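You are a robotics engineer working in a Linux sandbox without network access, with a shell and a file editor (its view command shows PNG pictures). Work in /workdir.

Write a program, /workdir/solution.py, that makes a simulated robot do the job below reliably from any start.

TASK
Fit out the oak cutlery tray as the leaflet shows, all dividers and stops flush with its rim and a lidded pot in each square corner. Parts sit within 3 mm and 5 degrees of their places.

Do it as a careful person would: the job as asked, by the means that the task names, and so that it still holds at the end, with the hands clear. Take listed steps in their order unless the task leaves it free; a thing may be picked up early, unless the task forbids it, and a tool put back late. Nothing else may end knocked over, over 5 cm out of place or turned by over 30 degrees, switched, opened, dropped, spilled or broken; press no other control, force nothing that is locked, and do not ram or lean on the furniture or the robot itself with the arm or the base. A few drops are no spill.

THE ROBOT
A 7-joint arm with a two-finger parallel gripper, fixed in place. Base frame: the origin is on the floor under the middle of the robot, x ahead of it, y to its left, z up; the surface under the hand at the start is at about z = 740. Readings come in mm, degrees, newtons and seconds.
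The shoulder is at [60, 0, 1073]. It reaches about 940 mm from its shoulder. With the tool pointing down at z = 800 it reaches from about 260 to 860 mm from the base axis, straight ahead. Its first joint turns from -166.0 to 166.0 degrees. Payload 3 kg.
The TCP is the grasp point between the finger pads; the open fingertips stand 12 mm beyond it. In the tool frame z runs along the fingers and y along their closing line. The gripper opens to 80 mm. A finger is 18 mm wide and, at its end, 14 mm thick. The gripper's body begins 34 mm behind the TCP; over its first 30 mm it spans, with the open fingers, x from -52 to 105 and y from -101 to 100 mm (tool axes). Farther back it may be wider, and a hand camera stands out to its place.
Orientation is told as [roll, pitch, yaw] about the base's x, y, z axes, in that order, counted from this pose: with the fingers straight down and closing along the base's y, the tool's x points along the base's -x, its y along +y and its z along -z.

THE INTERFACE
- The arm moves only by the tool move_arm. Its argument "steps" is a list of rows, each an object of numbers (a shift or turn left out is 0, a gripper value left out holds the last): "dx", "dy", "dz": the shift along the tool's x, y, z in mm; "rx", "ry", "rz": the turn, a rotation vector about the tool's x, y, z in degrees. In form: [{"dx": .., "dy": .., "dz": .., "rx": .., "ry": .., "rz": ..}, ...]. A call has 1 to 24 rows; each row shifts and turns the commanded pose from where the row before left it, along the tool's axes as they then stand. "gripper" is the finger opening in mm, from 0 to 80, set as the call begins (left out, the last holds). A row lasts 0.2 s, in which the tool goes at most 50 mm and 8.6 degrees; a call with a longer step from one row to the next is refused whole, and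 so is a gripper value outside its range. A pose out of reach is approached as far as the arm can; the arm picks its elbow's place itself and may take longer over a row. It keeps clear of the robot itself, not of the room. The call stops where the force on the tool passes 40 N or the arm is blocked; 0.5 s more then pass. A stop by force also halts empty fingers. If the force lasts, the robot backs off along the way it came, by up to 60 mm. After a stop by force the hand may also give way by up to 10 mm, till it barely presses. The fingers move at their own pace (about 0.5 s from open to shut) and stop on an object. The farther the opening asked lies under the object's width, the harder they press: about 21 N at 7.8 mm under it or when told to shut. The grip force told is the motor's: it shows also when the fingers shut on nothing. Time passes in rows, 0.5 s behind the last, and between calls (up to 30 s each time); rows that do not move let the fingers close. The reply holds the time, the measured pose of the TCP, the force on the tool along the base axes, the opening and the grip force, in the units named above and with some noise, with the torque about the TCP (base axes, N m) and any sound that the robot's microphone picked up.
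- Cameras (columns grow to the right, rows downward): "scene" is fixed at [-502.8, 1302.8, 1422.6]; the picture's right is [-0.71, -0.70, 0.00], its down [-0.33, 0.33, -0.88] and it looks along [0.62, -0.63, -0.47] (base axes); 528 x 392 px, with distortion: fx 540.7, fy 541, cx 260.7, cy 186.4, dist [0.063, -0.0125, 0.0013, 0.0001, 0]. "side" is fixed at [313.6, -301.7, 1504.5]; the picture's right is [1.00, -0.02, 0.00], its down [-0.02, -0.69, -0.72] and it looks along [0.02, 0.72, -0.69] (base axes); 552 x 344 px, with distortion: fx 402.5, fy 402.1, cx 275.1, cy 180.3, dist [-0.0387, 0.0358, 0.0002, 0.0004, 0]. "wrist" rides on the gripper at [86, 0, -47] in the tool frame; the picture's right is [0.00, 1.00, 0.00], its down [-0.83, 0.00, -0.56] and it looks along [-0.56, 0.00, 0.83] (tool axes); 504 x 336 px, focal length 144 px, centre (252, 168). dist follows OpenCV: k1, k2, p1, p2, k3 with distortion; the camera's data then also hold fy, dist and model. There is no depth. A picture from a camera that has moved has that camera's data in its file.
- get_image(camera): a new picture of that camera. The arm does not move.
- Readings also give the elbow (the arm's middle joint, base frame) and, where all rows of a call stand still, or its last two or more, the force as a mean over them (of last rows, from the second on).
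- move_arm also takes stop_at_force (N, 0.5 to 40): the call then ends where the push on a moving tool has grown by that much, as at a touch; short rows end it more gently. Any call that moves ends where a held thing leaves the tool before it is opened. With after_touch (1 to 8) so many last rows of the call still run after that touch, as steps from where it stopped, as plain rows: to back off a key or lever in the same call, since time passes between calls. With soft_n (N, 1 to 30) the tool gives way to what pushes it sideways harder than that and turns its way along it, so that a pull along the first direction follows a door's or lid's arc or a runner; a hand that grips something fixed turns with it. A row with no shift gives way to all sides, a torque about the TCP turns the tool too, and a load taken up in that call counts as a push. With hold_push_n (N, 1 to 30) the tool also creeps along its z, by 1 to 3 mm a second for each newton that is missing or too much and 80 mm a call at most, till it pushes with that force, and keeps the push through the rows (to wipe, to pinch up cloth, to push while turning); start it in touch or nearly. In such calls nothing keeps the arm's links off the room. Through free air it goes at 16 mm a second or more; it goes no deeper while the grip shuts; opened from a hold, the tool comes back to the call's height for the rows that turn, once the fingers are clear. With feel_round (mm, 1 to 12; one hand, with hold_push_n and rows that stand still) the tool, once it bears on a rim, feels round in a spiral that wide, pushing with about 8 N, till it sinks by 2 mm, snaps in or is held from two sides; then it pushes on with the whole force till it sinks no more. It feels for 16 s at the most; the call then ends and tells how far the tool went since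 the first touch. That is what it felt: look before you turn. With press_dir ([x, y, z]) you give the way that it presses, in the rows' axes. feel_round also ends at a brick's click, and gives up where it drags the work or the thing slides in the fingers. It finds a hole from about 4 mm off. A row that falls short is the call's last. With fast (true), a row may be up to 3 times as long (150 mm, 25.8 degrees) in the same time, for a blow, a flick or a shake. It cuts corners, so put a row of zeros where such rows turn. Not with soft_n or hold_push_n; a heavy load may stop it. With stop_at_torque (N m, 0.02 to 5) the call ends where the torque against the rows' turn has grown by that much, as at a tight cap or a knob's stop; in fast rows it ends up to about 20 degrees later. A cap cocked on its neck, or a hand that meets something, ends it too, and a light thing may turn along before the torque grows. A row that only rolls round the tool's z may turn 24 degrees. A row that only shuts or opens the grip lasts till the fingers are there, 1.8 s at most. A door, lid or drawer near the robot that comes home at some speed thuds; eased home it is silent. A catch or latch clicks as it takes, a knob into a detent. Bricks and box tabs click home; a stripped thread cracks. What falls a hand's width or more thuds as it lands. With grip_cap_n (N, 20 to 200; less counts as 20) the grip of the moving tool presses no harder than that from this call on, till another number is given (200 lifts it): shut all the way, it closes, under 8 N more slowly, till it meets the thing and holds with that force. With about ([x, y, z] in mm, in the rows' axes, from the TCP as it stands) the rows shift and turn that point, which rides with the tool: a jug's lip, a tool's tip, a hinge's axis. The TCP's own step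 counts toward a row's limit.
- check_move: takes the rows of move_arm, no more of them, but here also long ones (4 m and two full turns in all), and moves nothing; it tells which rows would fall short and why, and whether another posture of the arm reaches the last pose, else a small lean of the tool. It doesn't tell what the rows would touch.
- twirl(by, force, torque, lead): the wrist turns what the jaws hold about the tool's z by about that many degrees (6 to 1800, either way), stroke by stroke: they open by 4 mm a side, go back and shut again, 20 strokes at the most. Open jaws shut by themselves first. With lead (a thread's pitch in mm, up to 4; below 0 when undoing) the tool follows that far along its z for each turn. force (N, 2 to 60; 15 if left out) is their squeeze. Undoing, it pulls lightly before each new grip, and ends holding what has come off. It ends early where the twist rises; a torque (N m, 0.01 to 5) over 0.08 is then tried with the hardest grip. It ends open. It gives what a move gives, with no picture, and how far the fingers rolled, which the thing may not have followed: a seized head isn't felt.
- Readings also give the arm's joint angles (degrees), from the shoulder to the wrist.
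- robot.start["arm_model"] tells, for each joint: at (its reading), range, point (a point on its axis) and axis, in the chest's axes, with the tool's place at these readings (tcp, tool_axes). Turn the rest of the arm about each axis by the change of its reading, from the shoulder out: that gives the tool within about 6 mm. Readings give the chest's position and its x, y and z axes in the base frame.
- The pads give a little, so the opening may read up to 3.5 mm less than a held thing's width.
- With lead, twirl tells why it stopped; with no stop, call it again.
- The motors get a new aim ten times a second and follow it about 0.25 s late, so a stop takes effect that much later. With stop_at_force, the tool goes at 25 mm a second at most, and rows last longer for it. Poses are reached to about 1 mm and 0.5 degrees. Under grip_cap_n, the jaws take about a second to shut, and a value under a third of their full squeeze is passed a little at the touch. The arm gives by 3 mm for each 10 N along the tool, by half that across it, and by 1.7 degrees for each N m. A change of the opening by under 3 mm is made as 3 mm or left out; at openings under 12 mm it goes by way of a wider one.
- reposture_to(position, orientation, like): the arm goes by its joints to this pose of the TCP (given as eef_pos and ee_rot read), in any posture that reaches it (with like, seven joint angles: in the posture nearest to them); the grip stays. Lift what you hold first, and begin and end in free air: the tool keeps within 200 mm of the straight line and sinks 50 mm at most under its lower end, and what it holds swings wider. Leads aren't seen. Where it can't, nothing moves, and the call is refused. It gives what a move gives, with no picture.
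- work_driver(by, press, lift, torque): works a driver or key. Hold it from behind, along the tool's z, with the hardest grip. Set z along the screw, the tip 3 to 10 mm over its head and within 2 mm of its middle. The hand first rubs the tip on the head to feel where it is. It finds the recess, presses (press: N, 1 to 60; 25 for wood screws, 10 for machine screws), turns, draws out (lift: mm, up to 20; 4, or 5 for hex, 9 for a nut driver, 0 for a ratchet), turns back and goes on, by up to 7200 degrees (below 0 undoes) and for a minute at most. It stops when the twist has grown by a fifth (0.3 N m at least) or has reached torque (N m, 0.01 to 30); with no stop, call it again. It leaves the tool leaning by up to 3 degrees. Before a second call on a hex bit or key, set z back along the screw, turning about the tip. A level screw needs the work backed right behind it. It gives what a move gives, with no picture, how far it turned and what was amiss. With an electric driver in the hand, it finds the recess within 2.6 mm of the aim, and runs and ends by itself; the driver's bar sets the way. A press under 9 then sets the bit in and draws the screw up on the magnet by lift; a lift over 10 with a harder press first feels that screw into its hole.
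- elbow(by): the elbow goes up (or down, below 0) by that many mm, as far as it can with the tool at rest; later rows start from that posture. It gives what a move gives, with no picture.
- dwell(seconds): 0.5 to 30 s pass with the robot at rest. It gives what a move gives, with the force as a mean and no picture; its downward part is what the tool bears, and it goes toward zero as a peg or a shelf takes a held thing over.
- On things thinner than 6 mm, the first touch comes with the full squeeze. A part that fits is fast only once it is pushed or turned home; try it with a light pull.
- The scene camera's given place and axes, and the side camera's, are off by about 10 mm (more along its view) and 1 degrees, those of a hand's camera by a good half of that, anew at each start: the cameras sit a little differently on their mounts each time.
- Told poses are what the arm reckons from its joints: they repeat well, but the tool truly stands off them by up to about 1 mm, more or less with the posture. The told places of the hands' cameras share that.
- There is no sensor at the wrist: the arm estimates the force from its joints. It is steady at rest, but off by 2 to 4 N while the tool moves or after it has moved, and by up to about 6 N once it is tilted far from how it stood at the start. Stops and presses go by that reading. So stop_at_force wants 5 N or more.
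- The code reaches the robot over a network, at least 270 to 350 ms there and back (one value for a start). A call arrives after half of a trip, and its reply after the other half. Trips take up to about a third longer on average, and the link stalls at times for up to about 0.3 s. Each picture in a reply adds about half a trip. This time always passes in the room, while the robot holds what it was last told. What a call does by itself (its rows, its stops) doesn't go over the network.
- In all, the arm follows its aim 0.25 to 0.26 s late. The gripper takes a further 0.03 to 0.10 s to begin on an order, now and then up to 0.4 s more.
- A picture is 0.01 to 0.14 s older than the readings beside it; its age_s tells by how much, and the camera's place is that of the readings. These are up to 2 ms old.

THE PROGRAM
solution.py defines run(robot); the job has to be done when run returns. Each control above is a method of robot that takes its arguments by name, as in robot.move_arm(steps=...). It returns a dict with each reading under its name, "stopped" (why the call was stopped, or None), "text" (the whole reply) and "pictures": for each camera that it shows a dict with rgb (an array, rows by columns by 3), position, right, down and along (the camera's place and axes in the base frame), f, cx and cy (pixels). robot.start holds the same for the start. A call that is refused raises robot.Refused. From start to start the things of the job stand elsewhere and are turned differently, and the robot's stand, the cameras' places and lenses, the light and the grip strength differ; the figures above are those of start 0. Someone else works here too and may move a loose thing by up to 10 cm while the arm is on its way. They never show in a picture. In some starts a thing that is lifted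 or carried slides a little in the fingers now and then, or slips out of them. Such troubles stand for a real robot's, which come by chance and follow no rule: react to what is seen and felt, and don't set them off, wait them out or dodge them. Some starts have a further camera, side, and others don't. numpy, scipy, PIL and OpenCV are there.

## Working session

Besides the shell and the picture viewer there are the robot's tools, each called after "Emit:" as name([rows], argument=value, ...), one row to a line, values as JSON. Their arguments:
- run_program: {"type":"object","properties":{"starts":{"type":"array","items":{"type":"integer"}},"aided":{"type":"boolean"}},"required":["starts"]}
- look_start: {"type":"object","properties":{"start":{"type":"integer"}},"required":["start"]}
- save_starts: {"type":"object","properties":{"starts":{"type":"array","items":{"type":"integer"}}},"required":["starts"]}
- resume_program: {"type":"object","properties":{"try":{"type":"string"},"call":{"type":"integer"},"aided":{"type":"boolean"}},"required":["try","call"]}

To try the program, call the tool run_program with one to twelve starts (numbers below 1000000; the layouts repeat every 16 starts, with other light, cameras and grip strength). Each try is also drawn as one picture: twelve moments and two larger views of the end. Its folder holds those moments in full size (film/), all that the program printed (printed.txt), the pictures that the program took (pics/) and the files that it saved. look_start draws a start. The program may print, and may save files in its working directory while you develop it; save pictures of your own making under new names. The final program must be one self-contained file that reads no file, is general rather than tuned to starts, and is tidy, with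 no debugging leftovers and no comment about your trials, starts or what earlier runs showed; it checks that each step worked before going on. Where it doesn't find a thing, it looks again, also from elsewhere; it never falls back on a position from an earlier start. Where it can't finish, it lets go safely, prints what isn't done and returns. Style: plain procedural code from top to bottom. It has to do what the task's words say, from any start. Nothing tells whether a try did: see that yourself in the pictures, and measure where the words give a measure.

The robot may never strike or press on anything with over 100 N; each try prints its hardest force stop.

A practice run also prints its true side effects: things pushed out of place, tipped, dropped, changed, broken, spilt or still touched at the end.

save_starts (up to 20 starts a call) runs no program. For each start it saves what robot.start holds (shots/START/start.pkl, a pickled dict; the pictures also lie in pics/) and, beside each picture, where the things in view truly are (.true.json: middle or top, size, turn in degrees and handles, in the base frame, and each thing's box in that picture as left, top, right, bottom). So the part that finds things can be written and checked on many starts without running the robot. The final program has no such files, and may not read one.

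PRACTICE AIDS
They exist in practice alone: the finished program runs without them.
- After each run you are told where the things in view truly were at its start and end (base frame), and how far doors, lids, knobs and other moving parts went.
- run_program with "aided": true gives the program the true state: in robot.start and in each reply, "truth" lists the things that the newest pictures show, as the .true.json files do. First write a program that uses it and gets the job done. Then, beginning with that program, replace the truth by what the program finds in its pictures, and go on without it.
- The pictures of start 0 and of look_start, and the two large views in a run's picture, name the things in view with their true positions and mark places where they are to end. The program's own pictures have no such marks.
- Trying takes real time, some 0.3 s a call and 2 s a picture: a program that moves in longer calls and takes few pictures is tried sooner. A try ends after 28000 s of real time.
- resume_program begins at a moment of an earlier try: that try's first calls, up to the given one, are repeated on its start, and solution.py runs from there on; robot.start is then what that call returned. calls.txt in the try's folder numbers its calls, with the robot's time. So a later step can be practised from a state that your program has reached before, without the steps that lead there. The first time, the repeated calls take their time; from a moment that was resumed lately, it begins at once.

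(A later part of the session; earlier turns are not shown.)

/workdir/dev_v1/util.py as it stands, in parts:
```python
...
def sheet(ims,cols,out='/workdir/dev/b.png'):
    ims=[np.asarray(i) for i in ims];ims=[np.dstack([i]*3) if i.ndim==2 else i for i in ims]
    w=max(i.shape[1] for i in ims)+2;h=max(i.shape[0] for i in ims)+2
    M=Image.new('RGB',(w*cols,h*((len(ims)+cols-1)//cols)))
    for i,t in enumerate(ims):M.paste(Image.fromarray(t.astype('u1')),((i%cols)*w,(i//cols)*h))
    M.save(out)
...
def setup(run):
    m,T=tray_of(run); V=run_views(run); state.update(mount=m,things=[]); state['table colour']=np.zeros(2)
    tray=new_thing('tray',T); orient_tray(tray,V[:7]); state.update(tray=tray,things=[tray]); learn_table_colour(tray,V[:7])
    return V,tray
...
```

```bash
cd /workdir/dev; cat d_arm.py f_again.py g_plan.py
```

```text
# ---------------------------------------------------------------- moving the arm

SHOULDER = np.array([60.0, 0.0, 1073.0])
CAMERA_AND_WRIST = np.array([box(26, 108, -40, 40, -90, -34), box(-60, 60, -60, 60, -270, -100)], float)


class Setback(Exception):
    """A step did not work out."""


def held():
    return [thing for thing in state["things"] if thing["on"] == "hand"]


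def note(reply):
    """Keeps a reply's readings; tells whether the call ran to its end."""
    tool = shift(*reply["eef_pos"])
    tool[:3, :3] = Rotation.from_euler("xyz", reply["ee_rot"], degrees=True).as_matrix()
    state.update(tool=tool @ FINGERS_DOWN, opening=reply["gripper_width"])
    state["reply"] = reply  #D
    if reply["stopped"] or "aim" not in state:
        state["aim"] = state["tool"]
        log("stopped:", (reply["stopped"] or "")[:60], reply["ft_force"], reply["eef_pos"])  #D
    for part in held():
        if state["opening"] < part["width"] - 4:
            part.update(on="table", pose=placed(part, state["tool"]), lost=True)
            raise Setback("it slipped out of the fingers")
    return not reply["stopped"]


def move(robot, *poses, pace=45.0, **options):
    """Takes the tool through the poses in straight lines, `pace` mm to a row; False if it was stopped."""
    waypoints = [state["aim"]]
    for pose in poses:
        start = waypoints[-1]
        change = as_step(inv(start) @ pose)
        count = int(max(norm(change[:3]), norm(change[3:]) * 5.5) / pace) + 1
        waypoints += [start @ as_pose(change * (i + 1) / count) for i in range(count)]
    for first in range(0, len(waypoints) - 1, 24):
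        stretch = waypoints[first:first + 25]
        rows = [dict(zip(("dx", "dy", "dz", "rx", "ry", "rz"), as_step(inv(a) @ b).tolist()))
                for a, b in zip(stretch, stretch[1:])]
        state["aim"] = stretch[-1]
        if not note(robot.move_arm(steps=rows, **options)):
            return False
    return True


def set_fingers(robot, opening):
    note(robot.move_arm(steps=[{}, {}, {}], gripper=opening))


def rise(robot, height, pace=20.0, **options):
    return move(robot, shift(z=height) @ state["aim"], pace=pace, **options)


def look(robot):
    """A picture of the hand camera, with the arm at rest."""
    note(robot.dwell(seconds=0.5))
    view = make_view(robot.get_image(camera="wrist")["pictures"]["wrist"], opening=state["opening"])
    view["tool"] = view["told"] @ state["camera to tool"]
    view["n"] = robot.count() - 1  #D
    return view


def bearing(pose):
    return np.degrees(np.arctan2(pose[1, 3] - SHOULDER[1], pose[0, 3] - SHOULDER[0]))


def distance(pose):
    return norm(pose[:2, 3] - SHOULDER[:2])


def twist(tool):
    """The hand's turn about the vertical; 0 with its camera toward the robot."""
    return wrap(heading(tool) - bearing(tool) - 45) + 45


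def overreach(tool):
    """By how much the pose lies beyond the arm's easy reach."""
    wrist = tool[:3, 3] - 210 * tool[:3, 2] - SHOULDER
    return np.hypot(norm(wrist[:2]) - 88 * np.cos(np.radians(lean(tool))), wrist[2]) - 704


def strain(tool):
    """How awkward the pose is for the arm; infinite where it doesn't reach or the wrist is at a limit."""
    outward, sideways, upward = turn(z=-bearing(tool))[:3, :3] @ tool[:3, 2]
    bent_back = outward - 0.8 * abs(sideways) - distance(tool) / 1100
    if overreach(tool) > 0 or not -105 <= twist(tool) <= 195 or bent_back > 0 or upward > 0.1:
        return np.inf
    return abs(twist(tool) - 30) / 100 + max(0.0, overreach(tool) + 40) / 10 + max(0.0, bent_back + 0.3) * 10


def within_reach(tool):
    """The pose, drawn toward the robot or pushed away from it as far as the arm needs."""
    push = max(0.0, 310 - distance(tool)) - 1.1 * max(0.0, overreach(tool))
    return shift(*turn(z=bearing(tool))[:3, 0] * push) @ tool


def top(thing):
    return carry(placed(thing), corners(bounds(thing["kind"])))[:, 2].max()


def outermost(tool):
    """The corners of the hand and of what it holds, with the tool at this pose."""
    points = [corners(block) for block in (*hand_boxes(state["opening"]), *CAMERA_AND_WRIST)]
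    points += [carry(part["pose"], corners(bounds(part["kind"]))) for part in held()]
    return carry(tool, np.concatenate(points))


def travel(robot, target, **options):
    """Goes to the pose above all known things and in front of the leaflet; with a load, low and gently."""
    start = state["aim"]
    level = max([TABLE + POT] + [top(t) for t in state["things"] if t["on"] != "hand"]) + (18 if held() else 70)

    def raised(tool):
        return within_reach(shift(z=max(0.0, level - outermost(tool)[:, 2].min())) @ tool)

    def in_front(tool):
        _, behind, height = carry(inv(state["site"]), outermost(tool)).T
        return shift(*state["site"][:3, 1] * min(0.0, (150 + height / 2 - behind).min())) @ tool

    ends = [np.r_[pose[:3, 3], twist(pose), as_step(turn(z=-heading(pose)) @ pose @ FINGERS_DOWN)[3:]]
            for pose in (start, target)]
    count, path = int(np.abs((ends[1] - ends[0]) / [80, 80, 80, 14, 14, 14, 14]).max()) + 1, []
    for values in np.linspace(*ends, count + 1):
        place = shift(*values[:3])
        path.append(raised(place @ turn(z=bearing(place) + values[3]) @ turn(*values[4:]) @ FINGERS_DOWN))
    if "site" in state and count > 1:
        path = path[:1] + [within_reach(in_front(pose)) for pose in path] + path[-1:]
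    if not move(robot, *path, target, pace=20 if held() else 45, **options):
        raise Setback("the arm was stopped on its way")


def look_from(robot, frame, x, y, height, yaw):
    """A picture with the camera over that place of the frame, looking down and toward `yaw`."""
    travel(robot, within_reach(frame @ shift(x, y, height) @ turn(z=yaw) @ FINGERS_DOWN @ shift(-86, 0, 47)))
    return look(robot)


def settle(robot, target, points, tolerance):
    """Brings points that ride with the tool to where the target pose puts them, as seen from above.

    The arm stops a little differently each time, so it comes in anew until it stands well.
    """
    level = turn(z=-heading(target))
    for attempt in range(25):
        move(robot, target, target, target)
        error = carry(level @ state["tool"], points) - carry(level @ target, points)
        if (np.abs(error[:, :2]) <= np.array(tolerance) * (1 + attempt / 15)).all():
            break
        state["aim"] = state["aim"] @ as_pose(as_step(inv(target) @ state["tool"]) / (attempt + 2))
        move(robot, shift(z=2) @ target @ shift(2, 2) @ turn(z=1))
    log("settle", attempt, np.abs(error).max(0))  #D

# ---------------------------------------------------------------- finding things again


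def find_tray_again(robot):
    raise NotImplementedError


def find_again(robot, part):
    raise NotImplementedError

# ---------------------------------------------------------------- choosing grips

KNOB = 13.0
CELL, PLAN_HALF = 2.0, 1200.0


def relief(without):
    """A plan of the heights of all known things but one, each grown a little."""
    heights = np.full((int(2 * PLAN_HALF / CELL),) * 2, TABLE, np.float32)
    blocks = [carry(placed(thing), corners(block)) for thing in state["things"] if thing is not without
              for block in SHAPES[thing["kind"]]["boxes"]]
    for points in sorted(blocks, key=lambda points: points[:, 2].max()):
        cells = np.rint((points[:, :2] + PLAN_HALF) / CELL).astype(np.int32)
        cv2.fillConvexPoly(heights, cv2.convexHull(cells), points[:, 2].max())
    return cv2.dilate(heights, np.ones((3, 3)))


def clearance(heights, points):
    """How high each point stands over the plan."""
    return points[:, 2] - sample(heights, (points[:, :2] + PLAN_HALF) / CELL, cv2.INTER_NEAREST)


@functools.lru_cache(None)
def hand_points(width):
    """Points on the hand, opened for a thing of that width."""
    points = []
    for low, high in (*hand_boxes(width + 14), *CAMERA_AND_WRIST):
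        grid = lattice(*[np.linspace(a, b, int((b - a) / (10 if b - a < 210 else 30)) + 2) for a, b in zip(low, high)])
        points.append(grid[((grid == low) | (grid == high)).any(1)])
    return np.concatenate(points)


def new_grip(point, approach, closing, width, cost, final):
    """A way to hold a part, with the fingertips at that point of its frame.

    A final grip is one with which the part can be fitted in.
    """
    pose = shift(*point - 12 * approach)
    pose[:3, :3] = np.c_[np.cross(closing, approach), closing, approach]
    return {"pose": pose, "width": width, "cost": cost, "final": final}


def side_grips(kind):
    """Grips on two opposite faces, from all round and at several depths and places."""
    low, high = SHAPES[kind]["boxes"][0] if kind == "lid" else bounds(kind)
    best, others = 0.0, ()
    if kind in LONG:
        # Held there, the camera just sees the near end of the divider.
        best = (inv(state["camera to tool"]) @ state["mount"])[0, 3] - 18 - HALF_LENGTH[kind]
        others = (-100, -30, 5, 35, 101)
    elif kind == "cross":
        others = (-131, -66, 66, 131)
    axes = [axis for axis in range(3) if high[axis] - low[axis] < 66 and (axis < 2 or kind in HALF_LENGTH)]
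    depths = (24, 13, 6.5) if kind in HALF_LENGTH else (16, 9, 6)
    for axis, sign, angle, along, depth in itertools.product(axes, (1, -1), range(0, 360, 15), (best, *others), depths):
        closing = np.eye(3)[axis] * sign
        approach = turn(*closing * angle)[:3, :3] @ ([0, 1, 0] if axis == 2 else [0, 0, -1])
        anchor = (low + high) / 2 + [along, 0, 0]
        entry = np.min(np.where(approach > 0, anchor - low, high - anchor) / np.maximum(np.abs(approach), 1e-9))
        final = angle == 0 and kind != "lid" and (axis == 1 or kind == "pot") and (sign > 0 or kind not in LONG)
        cost = (depths[0] - depth) / 3 + abs(along - best * final) / 15 + (5 if along != best and final else 0)
        yield new_grip(anchor + (depth - entry) * approach, approach, closing, high[axis] - low[axis], cost, final)


def knob_grips():
    for yaw, pitch in itertools.product(range(0, 360, 15), (-45, -30, -15, 0, 15, 30, 45)):
        _, closing, approach = (turn(z=yaw) @ FINGERS_DOWN @ turn(y=pitch))[:3, :3].T
        point = np.array([0, 0, LID_PLATE + 1.3 + 9 * abs(np.sin(np.radians(pitch)))]) + 5 * approach * [1, 1, 0]
        yield new_grip(point, approach, closing, KNOB, -3.0, pitch == 0)


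@functools.lru_cache(None)
def grips(kind):
    """All grips in which only the finger pads meet the part."""
    found = [*side_grips(kind), *(knob_grips() if kind == "lid" else ())]
    return [grip for grip in found
            if not within(SHAPES[kind]["boxes"], carry(grip["pose"], hand_points(grip["width"]))).any()]


def grip_cost(grip, pose, heights):
    """The cost of that grip on a part at that pose; infinite where the hand can't get there."""
    tool = pose @ grip["pose"]
    back = tool @ shift(z=-50)
    cost = grip["cost"] + lean(tool) / 15 + max(strain(tool), strain(back))
    if cost == np.inf:
        return cost
    points = hand_points(grip["width"])
    room = min(clearance(heights, carry(at, points)).min() for at in (tool, tool @ shift(z=-20), back))
    return cost + max(0.0, 5 - room) if room > 1 else np.inf


def crowding(tool):
    """How much that isn't listed, such as the leaflet, seems to stand where the hand's body would be."""
    body = carry(tool, lattice(np.linspace(-67, 120, 9), np.linspace(-116, 116, 11), [-28]))
    behind = carry(inv(state["site"]), body)[:, 1] > 180
    return occupancy(body[behind], state["views"], not_table).sum() / 3 if behind.any() else 0.0


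def stances(kind):
    """The ways in which a part may be set down on the table, each with a cost for what is then left to do."""
    on_end = [(20, turn(y=angle)) for angle in (90, -90)]
    on_side = [(40, turn(x=angle)) for angle in (90, -90)]
    tilts = {"pot": (15,), "lid": (25, 40, 55, 70)}.get(kind, ())
    tipping = [(tilt / 3, turn(z=yaw) @ turn(y=tilt) @ turn(z=-yaw)) for tilt in tilts for yaw in (0, 90, 180, 270)]
    options = {"pot": tipping + [(40, pose) for _, pose in on_end] + on_side, "lid": tipping, "stop": on_end + on_side}
    options = [(0, np.eye(4))] + options[kind] if kind in options else on_end
    points = np.concatenate([corners(block) for block in SHAPES[kind]["boxes"]])
    middle = bounds(kind).mean(0)
    return [(cost, shift(*-carry(pose, middle)[:2], -carry(pose, points)[:, 2].min()) @ pose) for cost, pose in options]


def free_spots(heights):
    """Places on the table with room around them, each with a cost."""
    points, size = plan_points(state["site"], 620, 170, 10)
    free = occupancy(points, state["views"], lambda warmth, light: 1 + 0 * warmth) > 0.9
    free &= (occupancy(points, state["views"], not_table) < 0.4) & (clearance(heights, points) > -1)
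    room = 10 * cv2.distanceTransform(np.pad(free.reshape(size), 1).astype(np.uint8), cv2.DIST_L2, 5)[1:-1, 1:-1].ravel()
    cost = np.maximum(0, 80 - room) / 8 + np.abs(norm(points[:, :2] - SHOULDER[:2], axis=1) - 540) / 60
    return [(cost[i], shift(*points[i])) for i in peaks(np.where(room >= 45, -cost, -np.inf), points, 10, 50) if room[i] >= 45]


def plan(part):
    """Chooses a grip; if the part can't be fitted in with any, also a pose to set it down in first."""
    kind, pose, heights = part["kind"], placed(part), relief(part)
    options = [(grip_cost(grip, pose, heights) + 8 * sum(grip is g for g in part["failed grips"]), grip)
               for grip in grips(kind)]
    options = sorted((option for option in options if option[0] < np.inf), key=lambda option: option[0])
    finals = [(cost + crowding(pose @ grip["pose"]), grip) for cost, grip in options if grip["final"]]
    log("plan", kind, len(options), [round(c) for c, _ in finals[:8]])  #D
    if finals:
        return min(finals, key=lambda option: option[0])[1], None

    pairs = [(cost + left + lean(stance @ grip["pose"]) / 15, grip, stance)
             for cost, grip in options for left, stance in stances(kind)
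             if carry(stance @ grip["pose"], hand_points(grip["width"]))[:, 2].min() > 1]
    spots, best = free_spots(heights), (np.inf, None, None)
    for cost, grip, stance in sorted(pairs, key=lambda pair: pair[0])[:40]:
        cost += crowding(pose @ grip["pose"])
        for (spot_cost, spot), yaw in itertools.product(spots, range(0, 360, 15)):
            if cost + spot_cost + grip["cost"] >= best[0]:
                continue
            rest = spot @ turn(z=bearing(spot) + yaw) @ stance
            total = cost + spot_cost + grip_cost(grip, rest, heights)
            if total < best[0] and extent(kind)[0] > 100:
                total += min(grip_cost(g, rest, heights) for g in grips(kind) if g["final"])
            if total < best[0]:
                best = total, grip, rest
    log("   detour", len(pairs), len(spots), best[0], *([] if best[1] is None else [as_step(best[1]["pose"]), best[1]["width"], as_step(best[2]), lean(pose @ best[1]["pose"]), twist(pose @ best[1]["pose"]), lean(best[2] @ best[1]["pose"]), twist(best[2] @ best[1]["pose"])]))  #D
    if best[1] is None:
        raise Setback("the hand can't get at it")
    return best[1:]
```

```bash
cd /workdir/dev; cat h_task.py z_dev.py util.py calls.py build.py
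```

```text
# ---------------------------------------------------------------- picking up and setting down


def pick(robot, part, grip):
    """Takes the part where it lies, after a last look at it."""
    part.update(on="table", pose=placed(part))
    travel(robot, part["pose"] @ grip["pose"] @ shift(z=-50), gripper=grip["width"] + 14)
    view, before = look(robot), part["pose"]
    steps = steps_of(span(3, 0.5), span(3, 0.5), yaw=span(1, 0.5)) @ parent_axes(part)
    part["pose"] = part["pose"] @ as_pose(search(part, [view], steps))
    support = refine(part, [view], (3, 3, 0.3, 0.1, 0.1, 3))
    log("pre-grasp", part["kind"], view["n"], support, as_step(inv(before) @ part["pose"]))  #D
    if support < 0.38:
        part["lost"] = True
        raise Setback("it is no longer where it was")

    tool = part["pose"] @ grip["pose"]
    move(robot, tool @ shift(z=-34))
    move(robot, tool, stop_at_force=8)
    if np.abs(as_step(inv(tool) @ state["tool"])).max() < 4:
        set_fingers(robot, 0)
    x, _, z, _, pitch, _ = as_step(inv(tool) @ state["tool"])
    log("gripped", state["opening"], as_step(inv(tool) @ state["tool"]))  #D
    if abs(state["opening"] - grip["width"] + 0.5) > 2.5:
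        part.update(lost=True, **{"failed grips": part["failed grips"] + [grip]})
        let_go(robot, grip["width"])
        raise Setback("the fingers did not get hold of it")
    part.update(on="hand", origin=part["pose"], width=grip["width"], pose=inv(grip["pose"] @ as_pose([x, 0, z, 0, pitch, 0])))
    rise(robot, 50)


def let_go(robot, width):
    set_fingers(robot, width + 12)
    move(robot, state["aim"] @ shift(z=-50), pace=15)


def fit_held(part, views, lengthwise=1.0):
    """Fits the part in the hand. It is taken to have slid or pivoted far only where the pictures clearly say so."""
    start, fits = part["pose"], []
    for widths, favour in (((0.7,), 0.04), ((10, 2), 0.0)):
        part["pose"] = start
        for wide in widths:
            pads, reach = inv(part["pose"]), span(wide, wide / 10)
            pivots = [as_step(pads @ turn(y=pitch) @ part["pose"]) for pitch in span(wide, wide / 14)]
            slides = steps_of(np.unique(reach * lengthwise), span(0.8 * lengthwise, 0.4), reach) @ parent_axes(part)
            part["pose"] = part["pose"] @ as_pose(search(part, views, (np.array(pivots)[:, None] + slides).reshape(-1, 6)))
        sigma = (0.1 + lengthwise, 1, 2, 0.3, 1, 2 if part["width"] == KNOB else 0.3)
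        fits.append((refine(part, views, sigma, (2, 1.5, 1.5, 1.5)) + favour, part["pose"]))
    log("   fits", [(s, as_step(inv(start) @ p)[[0, 2, 4]]) for s, p in fits])  #D
    support, part["pose"] = max(fits, key=lambda fit: fit[0])
    return support


def hover(robot, part, pose):
    """Pictures of the held part against three backgrounds, ending a little above the pose."""
    tool, views = pose @ inv(part["pose"]), []
    travel(robot, shift(z=26) @ tool @ shift(12 if lean(tool) > 20 else 28))
    for target in (state["aim"], shift(z=21) @ tool @ shift(8, 12), shift(z=16) @ tool):
        if views:
            move(robot, target, pace=20)
        views.append(look(robot))
    return views


def set_down(robot, part, rest):
    """Sets the held part down in that pose."""
    fit_held(part, hover(robot, part, shift(z=10) @ rest))
    tool = rest @ inv(part["pose"])
    move(robot, shift(z=12) @ tool, pace=10)
    move(robot, tool, pace=3, stop_at_force=8)
    part.update(on="table", pose=placed(part, state["tool"]))
    log("set down", as_step(inv(rest) @ part["pose"]), state["reply"]["ft_force"])  #D
    part["lost"] = np.abs(part["pose"][2, :3]).max() < 0.995 or np.abs(as_step(inv(rest) @ part["pose"])).max() > 4
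    let_go(robot, part["width"])


# ---------------------------------------------------------------- fitting in

SYMMETRY = {"cross": (0, 180), "stop": (0, 180), "pot": (0, 90, 180, 270), "lid": (0, 90, 180, 270)}


def track_tray(views):
    tray = state["tray"]
    tray["pose"] = shift(*tray["pose"][:2, 3], TABLE) @ turn(z=heading(tray["pose"]))
    steps = steps_of(span(4, 0.5), span(4, 0.5), span(1, 0.5), yaw=span(1.5, 0.25))
    before = tray["pose"]  #D
    tray["pose"] = tray["pose"] @ as_pose(search(tray, views, steps))
    support = refine(tray, views, (3, 3, 1, 0.2, 0.2, 1))
    log("   tray", support, as_step(inv(before) @ tray["pose"]))  #D
    if support < 0.38:
        tray["lost"] = True
        raise Setback("the tray is no longer where it was")


def foot(part):
    """The corners of the part's underside, in its own frame."""
    return corners(bounds(part["kind"]))[::2]


def insert(robot, part, host, seat):
    """Lowers the held part into its seat, a pose in the frame of the tray or of a pot."""
    kind = part["kind"]
    depth = LID_PLUG if kind == "lid" else RIM - FLOOR

    def tool_at(height, turned=0):
        return placed(host) @ seat @ shift(z=height) @ turn(z=turned) @ inv(part["pose"])

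    seat = seat @ turn(z=min(SYMMETRY.get(kind, (0,)), key=lambda angle: strain(within_reach(tool_at(0, angle)))))
    for x, y, force in ((0, 0, 8), (0, 0, 8), (0.5, 0, 12), (-0.5, 0, 12), (0, 0.4, 20), (0, -0.4, 20)):
        views = hover(robot, part, placed(host) @ seat @ shift(z=depth))
        track_tray(views)
        if host is not state["tray"]:
            before = host["pose"]  #D
            refine(host, views, (0.6, 0.6, 0.2, 0.1, 0.1, 0.6), (1.5, 1.5, 1.5))
            log("   pot", as_step(inv(before) @ host["pose"]))  #D
        before = part["pose"]  #D
        support = fit_held(part, views)
        log("hover", kind, views[-1]["n"], support, as_step(inv(before) @ part["pose"]))  #D
        if support < 0.35:
            raise Setback("it can't be made out in the fingers")
        settle(robot, tool_at(depth + 4) @ shift(x, y), carry(part["pose"], foot(part)), (0.3, 0.25))

        # The fingers that hold a pot stay above the rim; a lid is pressed home.
        fingers = (inv(placed(host)) @ tool_at(0) @ shift(z=12))[2, 3]
        end = {"pot": max(0.0, RIM + 2 - fingers), "lid": -1.0}.get(kind, 1.0)
        for height in (end,) if kind == "lid" else (depth - 8, end):
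            rise(robot, (tool_at(height) - state["aim"])[2, 3], pace=3, stop_at_force=force)
            view = look(robot)
            support = fit_held(part, [view], 0.0)
            heights = carry(inv(placed(host) @ seat) @ placed(part, state["tool"]), foot(part))[:, 2]
            log("down", view["n"], support, state["reply"]["ft_force"], height, heights)  #D
            if heights.max() > height + 4.5:
                break
        else:
            part.update(on="tray", pose=inv(state["tray"]["pose"]) @ placed(host) @ seat)
            return let_go(robot, part["width"])
        rise(robot, depth + 20 - heights.min(), pace=10)
    raise Setback("it does not go in")


def is_seated(part, views):
    """Whether the pictures show the part right down in the seat that it was put into."""
    seat = part["pose"]
    half_x, half_y, _ = extent(part["kind"]) / 2
    tilts = np.degrees(span(6, 1))
    steps = steps_of(z=np.arange(-1, 12, 0.5), roll=tilts / half_y if half_y > 20 else (0,), pitch=tilts / half_x)
    part["pose"] = seat @ as_pose(search(part, views, steps))
    support = refine(part, views, (0.5, 0.5, 1, 0.5, 0.5, 0.5), (1.5, 1.5, 1.5))
    off = carry(inv(seat) @ part["pose"], foot(part)) - foot(part)
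    log("seated", part["kind"], views[-1]["n"], support, off[:, 2], np.abs(off[:, :2]).max())  #D
    return support > 0.35 and off[:, 2].max() < 2.2


def inspect(robot, part):
    """Looks at a part that was put in, from two sides."""
    middle = placed(part)[:2, 3]
    views = [look_from(robot, shift(*middle, TABLE) @ turn(z=heading(state["tray"]["pose"]) + yaw), -90, 0, 190, 0)
             for yaw in (35, 145)]
    track_tray(views)
    return is_seated(part, views)


# ---------------------------------------------------------------- the job

JOBS = [("cross", shift(0, CROSS_Y, FLOOR))]
JOBS += [(kind, shift(LANES[lane], 0, FLOOR) @ turn(z=90)) for kind, lane in (("plain", 1), ("plain", 2), ("left", 0), ("right", 3))]
JOBS += [("stop", shift(side * 132.2, STOP_Y, FLOOR)) for side in (-1, 1)]
JOBS += [("pot", shift(side * 131.2, 101.2, FLOOR)) for side in (-1, 1)]
JOBS += [("lid", shift(z=POT - LID_PLUG))] * 2


def fit_part(robot, part, host, seat):
    """Gets the part into its seat, starting afresh after each setback; tells whether it is there."""
    for _ in range(10):
        try:
            if held():
                set_down(robot, part, part["origin"])
                state["tray"]["lost"] = True
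            if state["tray"]["lost"]:
                find_tray_again(robot)
            if part["lost"]:
                find_again(robot, part)
            grip, rest = plan(part)
            pick(robot, part, grip)
            if rest is not None:
                set_down(robot, part, rest)
                continue
            insert(robot, part, host, seat)
            if inspect(robot, part):
                return True
            part["lost"] = True
        except (Setback, robot.Refused) as setback:
            print(f"{part['kind']}: {setback}")
            log("SETBACK", part["kind"], setback)  #D
    return False


def work(robot):
    note(robot.start)
    state["camera to tool"] = inv(make_view(robot.start["pictures"]["wrist"])["told"]) @ state["tool"]
    find_tray(robot)
    survey(robot, [kind for kind, _ in JOBS])
    pots = []
    for kind, seat in JOBS:
        loose = [t for t in state["things"] if t["kind"] == kind and t["on"] == "table"]
        part = min(loose, key=lambda t: norm((t["pose"] - state["site"])[:2, 3]))
        if not fit_part(robot, part, pots.pop(0) if kind == "lid" else state["tray"], seat):
            return
        if kind == "pot":
            pots.append(part)
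    log("ALL DONE")  #D


def run(robot):
    robot = Recorder(robot)  #D
    try:
        (globals().get("dev_work") or work)(robot)
    finally:
        robot.save()  #D


import pickle, os, sys
np.set_printoptions(suppress=True, linewidth=220, precision=2)
def fmt(a):
    if isinstance(a, (float, np.floating)): return f"{a:.2f}"
    if isinstance(a, (list, tuple)): return "[" + " ".join(fmt(x) for x in a) + "]"
    if isinstance(a, np.ndarray) and a.ndim == 1: return "[" + " ".join(f"{x:.2f}" for x in a) + "]"
    return str(a)
def log(*a):
    with open("dev.txt", "a") as f: f.write(f"{state.get('reply', {}).get('time', 0):.0f}s c{state.get('calls', 0)} " + " ".join(fmt(x) for x in a) + "\n")
class Recorder:
    def __init__(self, robot):
        self.robot, self.start, self.Refused, self.calls, self.views = robot, robot.start, robot.Refused, [], 0
    def count(self): return self.views
    def __getattr__(self, name):
        def call(**kw):
            r = getattr(self.robot, name)(**kw)
            self.calls.append((name, kw, r)); state["calls"] = state.get("calls", 0) + 1
            self.views += name == "get_image"
            if "sound" in r and r["sound"]: log("SOUND", r["sound"])
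            return r
        return call
    def save(self):
        pickle.dump((self.start, self.calls), open("calls.pkl", "wb"))
import sys,pickle,glob,json,numpy as np,cv2
from PIL import Image
np.set_printoptions(suppress=True,linewidth=200,precision=2)
for f in sorted(glob.glob('/workdir/dev/[a-h]_*.py')): exec(compile(open(f).read(),f,'exec'))
exec(open('/workdir/dev/z_dev.py').read())
def log(*a): print(*[fmt(x) for x in a])
def tool_of(r):
    T=np.eye(4);T[:3,:3]=Rotation.from_euler('xyz',r['ee_rot'],degrees=True).as_matrix();T[:3,3]=r['eef_pos'];return T@FINGERS_DOWN
def lview(l): return make_view(l['pic'],tool_of(l['r']),l['r']['gripper_width'])
def draw(view,things,k=3,gain=1.3,box=None):
    im=cv2.resize(np.clip(view['rgb']*gain,0,255).astype('u1'),None,fx=k,fy=k,interpolation=cv2.INTER_CUBIC)
    for t in things:
        for u,v in outline(t,view)['uv']:
            cv2.circle(im,(int((u+.5)*k),int((v+.5)*k)),0 if k<3 else 1,(0,255,255),-1)
    return im if box is None else im[box[1]*k:box[3]*k,box[0]*k:box[2]*k]
def sheet(ims,cols,out='/workdir/dev/b.png'):
    ims=[np.asarray(i) for i in ims];ims=[np.dstack([i]*3) if i.ndim==2 else i for i in ims]
    w=max(i.shape[1] for i in ims)+2;h=max(i.shape[0] for i in ims)+2
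    M=Image.new('RGB',(w*cols,h*((len(ims)+cols-1)//cols)))
    for i,t in enumerate(ims):M.paste(Image.fromarray(t.astype('u1')),((i%cols)*w,(i//cols)*h))
    M.save(out)
def old_survey(i):
    return pickle.load(open(f'/workdir/runs/008_start{i}/log.pkl' if i<8 else f'/workdir/runs/009_start{i+16}/log.pkl','rb'))
def load(i):
    L=old_survey(i); m,P=pickle.load(open('/workdir/dev/cal.pkl','rb'))[i]
    state['mount']=m; tray=new_thing('tray',P); state['things']=[tray]
    return L,tray,[lview(l) for l in L[1:]]
KN={'cross':'cross','plain':'divider','stop':'stop','pot':'walnut pot','lid':'lid','leaflet':'leaflet'}
def truths(L):
    out={}
    for l in L:
        for t in (l.get('truth') or l['r'].get('truth') or []): out[(t['name'],tuple(t['centre']))]=t
    return list(out.values())
def err(t,TR):
    c=[x for x in TR if KN.get(t['kind'],'divider') in x['name']]
    if not c: return np.array([-1,-1.])
    x=min(c,key=lambda x:norm(np.array(x['centre'][:2])-t['pose'][:2,3]))
    return np.array([norm(np.array(x['centre'][:2])-t['pose'][:2,3]),wrap(heading(t['pose'])-x['yaw'],90)])
def run_views(run):
    start,calls=pickle.load(open(f'/workdir/runs/{run}/calls.pkl','rb'))
    note(start) if 'aim' in state else (state.update(aim=np.eye(4)),note(start))
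    if 'wrist' in start['pictures']: state["camera to tool"]=inv(make_view(start['pictures']['wrist'])['told'])@state['tool']
    V=[];op=80
    for k,(name,kw,r) in enumerate(calls):
        if name=='get_image':
            p=r['pictures'].get('wrist')
            if p is None: V.append(make_view(list(r['pictures'].values())[0])); continue
            v=make_view(p,opening=op); v['tool']=v['told']@state["camera to tool"]; v['n']=len(V); v['call']=k+1; V.append(v)
        elif 'gripper_width' in r: op=r['gripper_width']
    return V
def prep(run,T):
    V=run_views(run); state.update(mount=np.eye(4),things=[]); state['table colour']=np.zeros(2)
    tray=new_thing('tray',T); fit_tray(tray,V[2:3],24)
    calibrate(tray,V[:7]); state.update(tray=tray,things=[tray]); learn_table_colour(tray,V[:7])
    return V,tray
import re
def tray_of(run):
    l=[x for x in open(f'/workdir/runs/{run}/dev.txt') if re.search(r'c\d+ tray ',x)][-1]
    a=[np.array(g.split(),float) for g in re.findall(r'\[([^\]]*)\]',l)]
    return as_pose(a[0]),as_pose(a[1])
def setup(run):
    m,T=tray_of(run); V=run_views(run); state.update(mount=m,things=[]); state['table colour']=np.zeros(2)
    tray=new_thing('tray',T); orient_tray(tray,V[:7]); state.update(tray=tray,things=[tray]); learn_table_colour(tray,V[:7])
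    return V,tray
def rect(view,frame,hx,hy,cell,gain=1.2):
    pts,size=plan_points(frame,hx,hy,cell)
    uv,seen=pixels(view,carry(inv(camera(view)),pts))
    im=(sample(view['rgb'],uv,cv2.INTER_CUBIC)*seen[:,None]*gain).reshape(*size,3).transpose(1,0,2)[::-1].clip(0,255).astype('u1').copy()
    for k in span(max(hx,hy),20):
        c=(255,0,0) if k==0 else (0,160,255)
        x=int(round((k+hx)/cell)); y=int(round((hy-k)/cell))
        if 0<=x<im.shape[1]: im[::4,x]=c
        if 0<=y<im.shape[0]: im[y,::4]=c
    return im
import sys,pickle,numpy as np
np.set_printoptions(suppress=True,precision=1,linewidth=200)
run,a,b=sys.argv[1],int(sys.argv[2]),int(sys.argv[3]); pat=sys.argv[4] if len(sys.argv)>4 else None
start,calls=pickle.load(open(f'/workdir/runs/{run}/calls.pkl','rb'))
n=0
for k,(name,kw,r) in enumerate(calls,1):
    if a<=k<=b:
        if name=='get_image':
            print(k,'image',n,[(t['centre'],t['yaw'],t['tilt']) for t in r.get('truth',[]) if pat and pat in t['name']])
        else:
            st=kw.get('steps',[])
            print(k,name,len(st),{x:y for x,y in kw.items() if x!='steps'},r['time'],r['eef_pos'],r['ee_rot'],r['gripper_width'],r['gripper_force'],r['ft_force'],(r['stopped'] or '')[:50],[ (x,r[x]) for x in r if 'sound' in x or 'heard' in x])
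    n+=name=='get_image'
import glob,sys,re
src=''.join(open(f).read() for f in sorted(glob.glob('/workdir/dev/[a-h]_*.py')))
if 'final' in sys.argv: src=''.join(l for l in src.splitlines(True) if not l.rstrip().endswith('#D'))
else: src+=open('/workdir/dev/z_dev.py').read()
open('/workdir/solution.py','w').write(src)
print(len(src.splitlines()),'lines')
```

```bash
cd /workdir/dev; ls ../runs | tail -20; nproc; free -g | head -2; python3 - <<'E'
exec(open('util.py').read())
V,tray=setup('012_start0')
sheet([np.clip(V[i]['rgb']*1.2,0,255) for i in (4,7,10,12,15,17)],3)
print(len(V))
E
```

```text
008_start6
008_start7
009_start24
009_start25
009_start26
009_start27
009_start28
009_start29
009_start30
009_start31
010_start15
010_start24
010_start4
011_start10
012_start0
012_start1
012_start3
012_start5
012_start6
012_start7
2
               total        used        free      shared  buff/cache   available
Mem:               3           0           3           0           0           3
97
```

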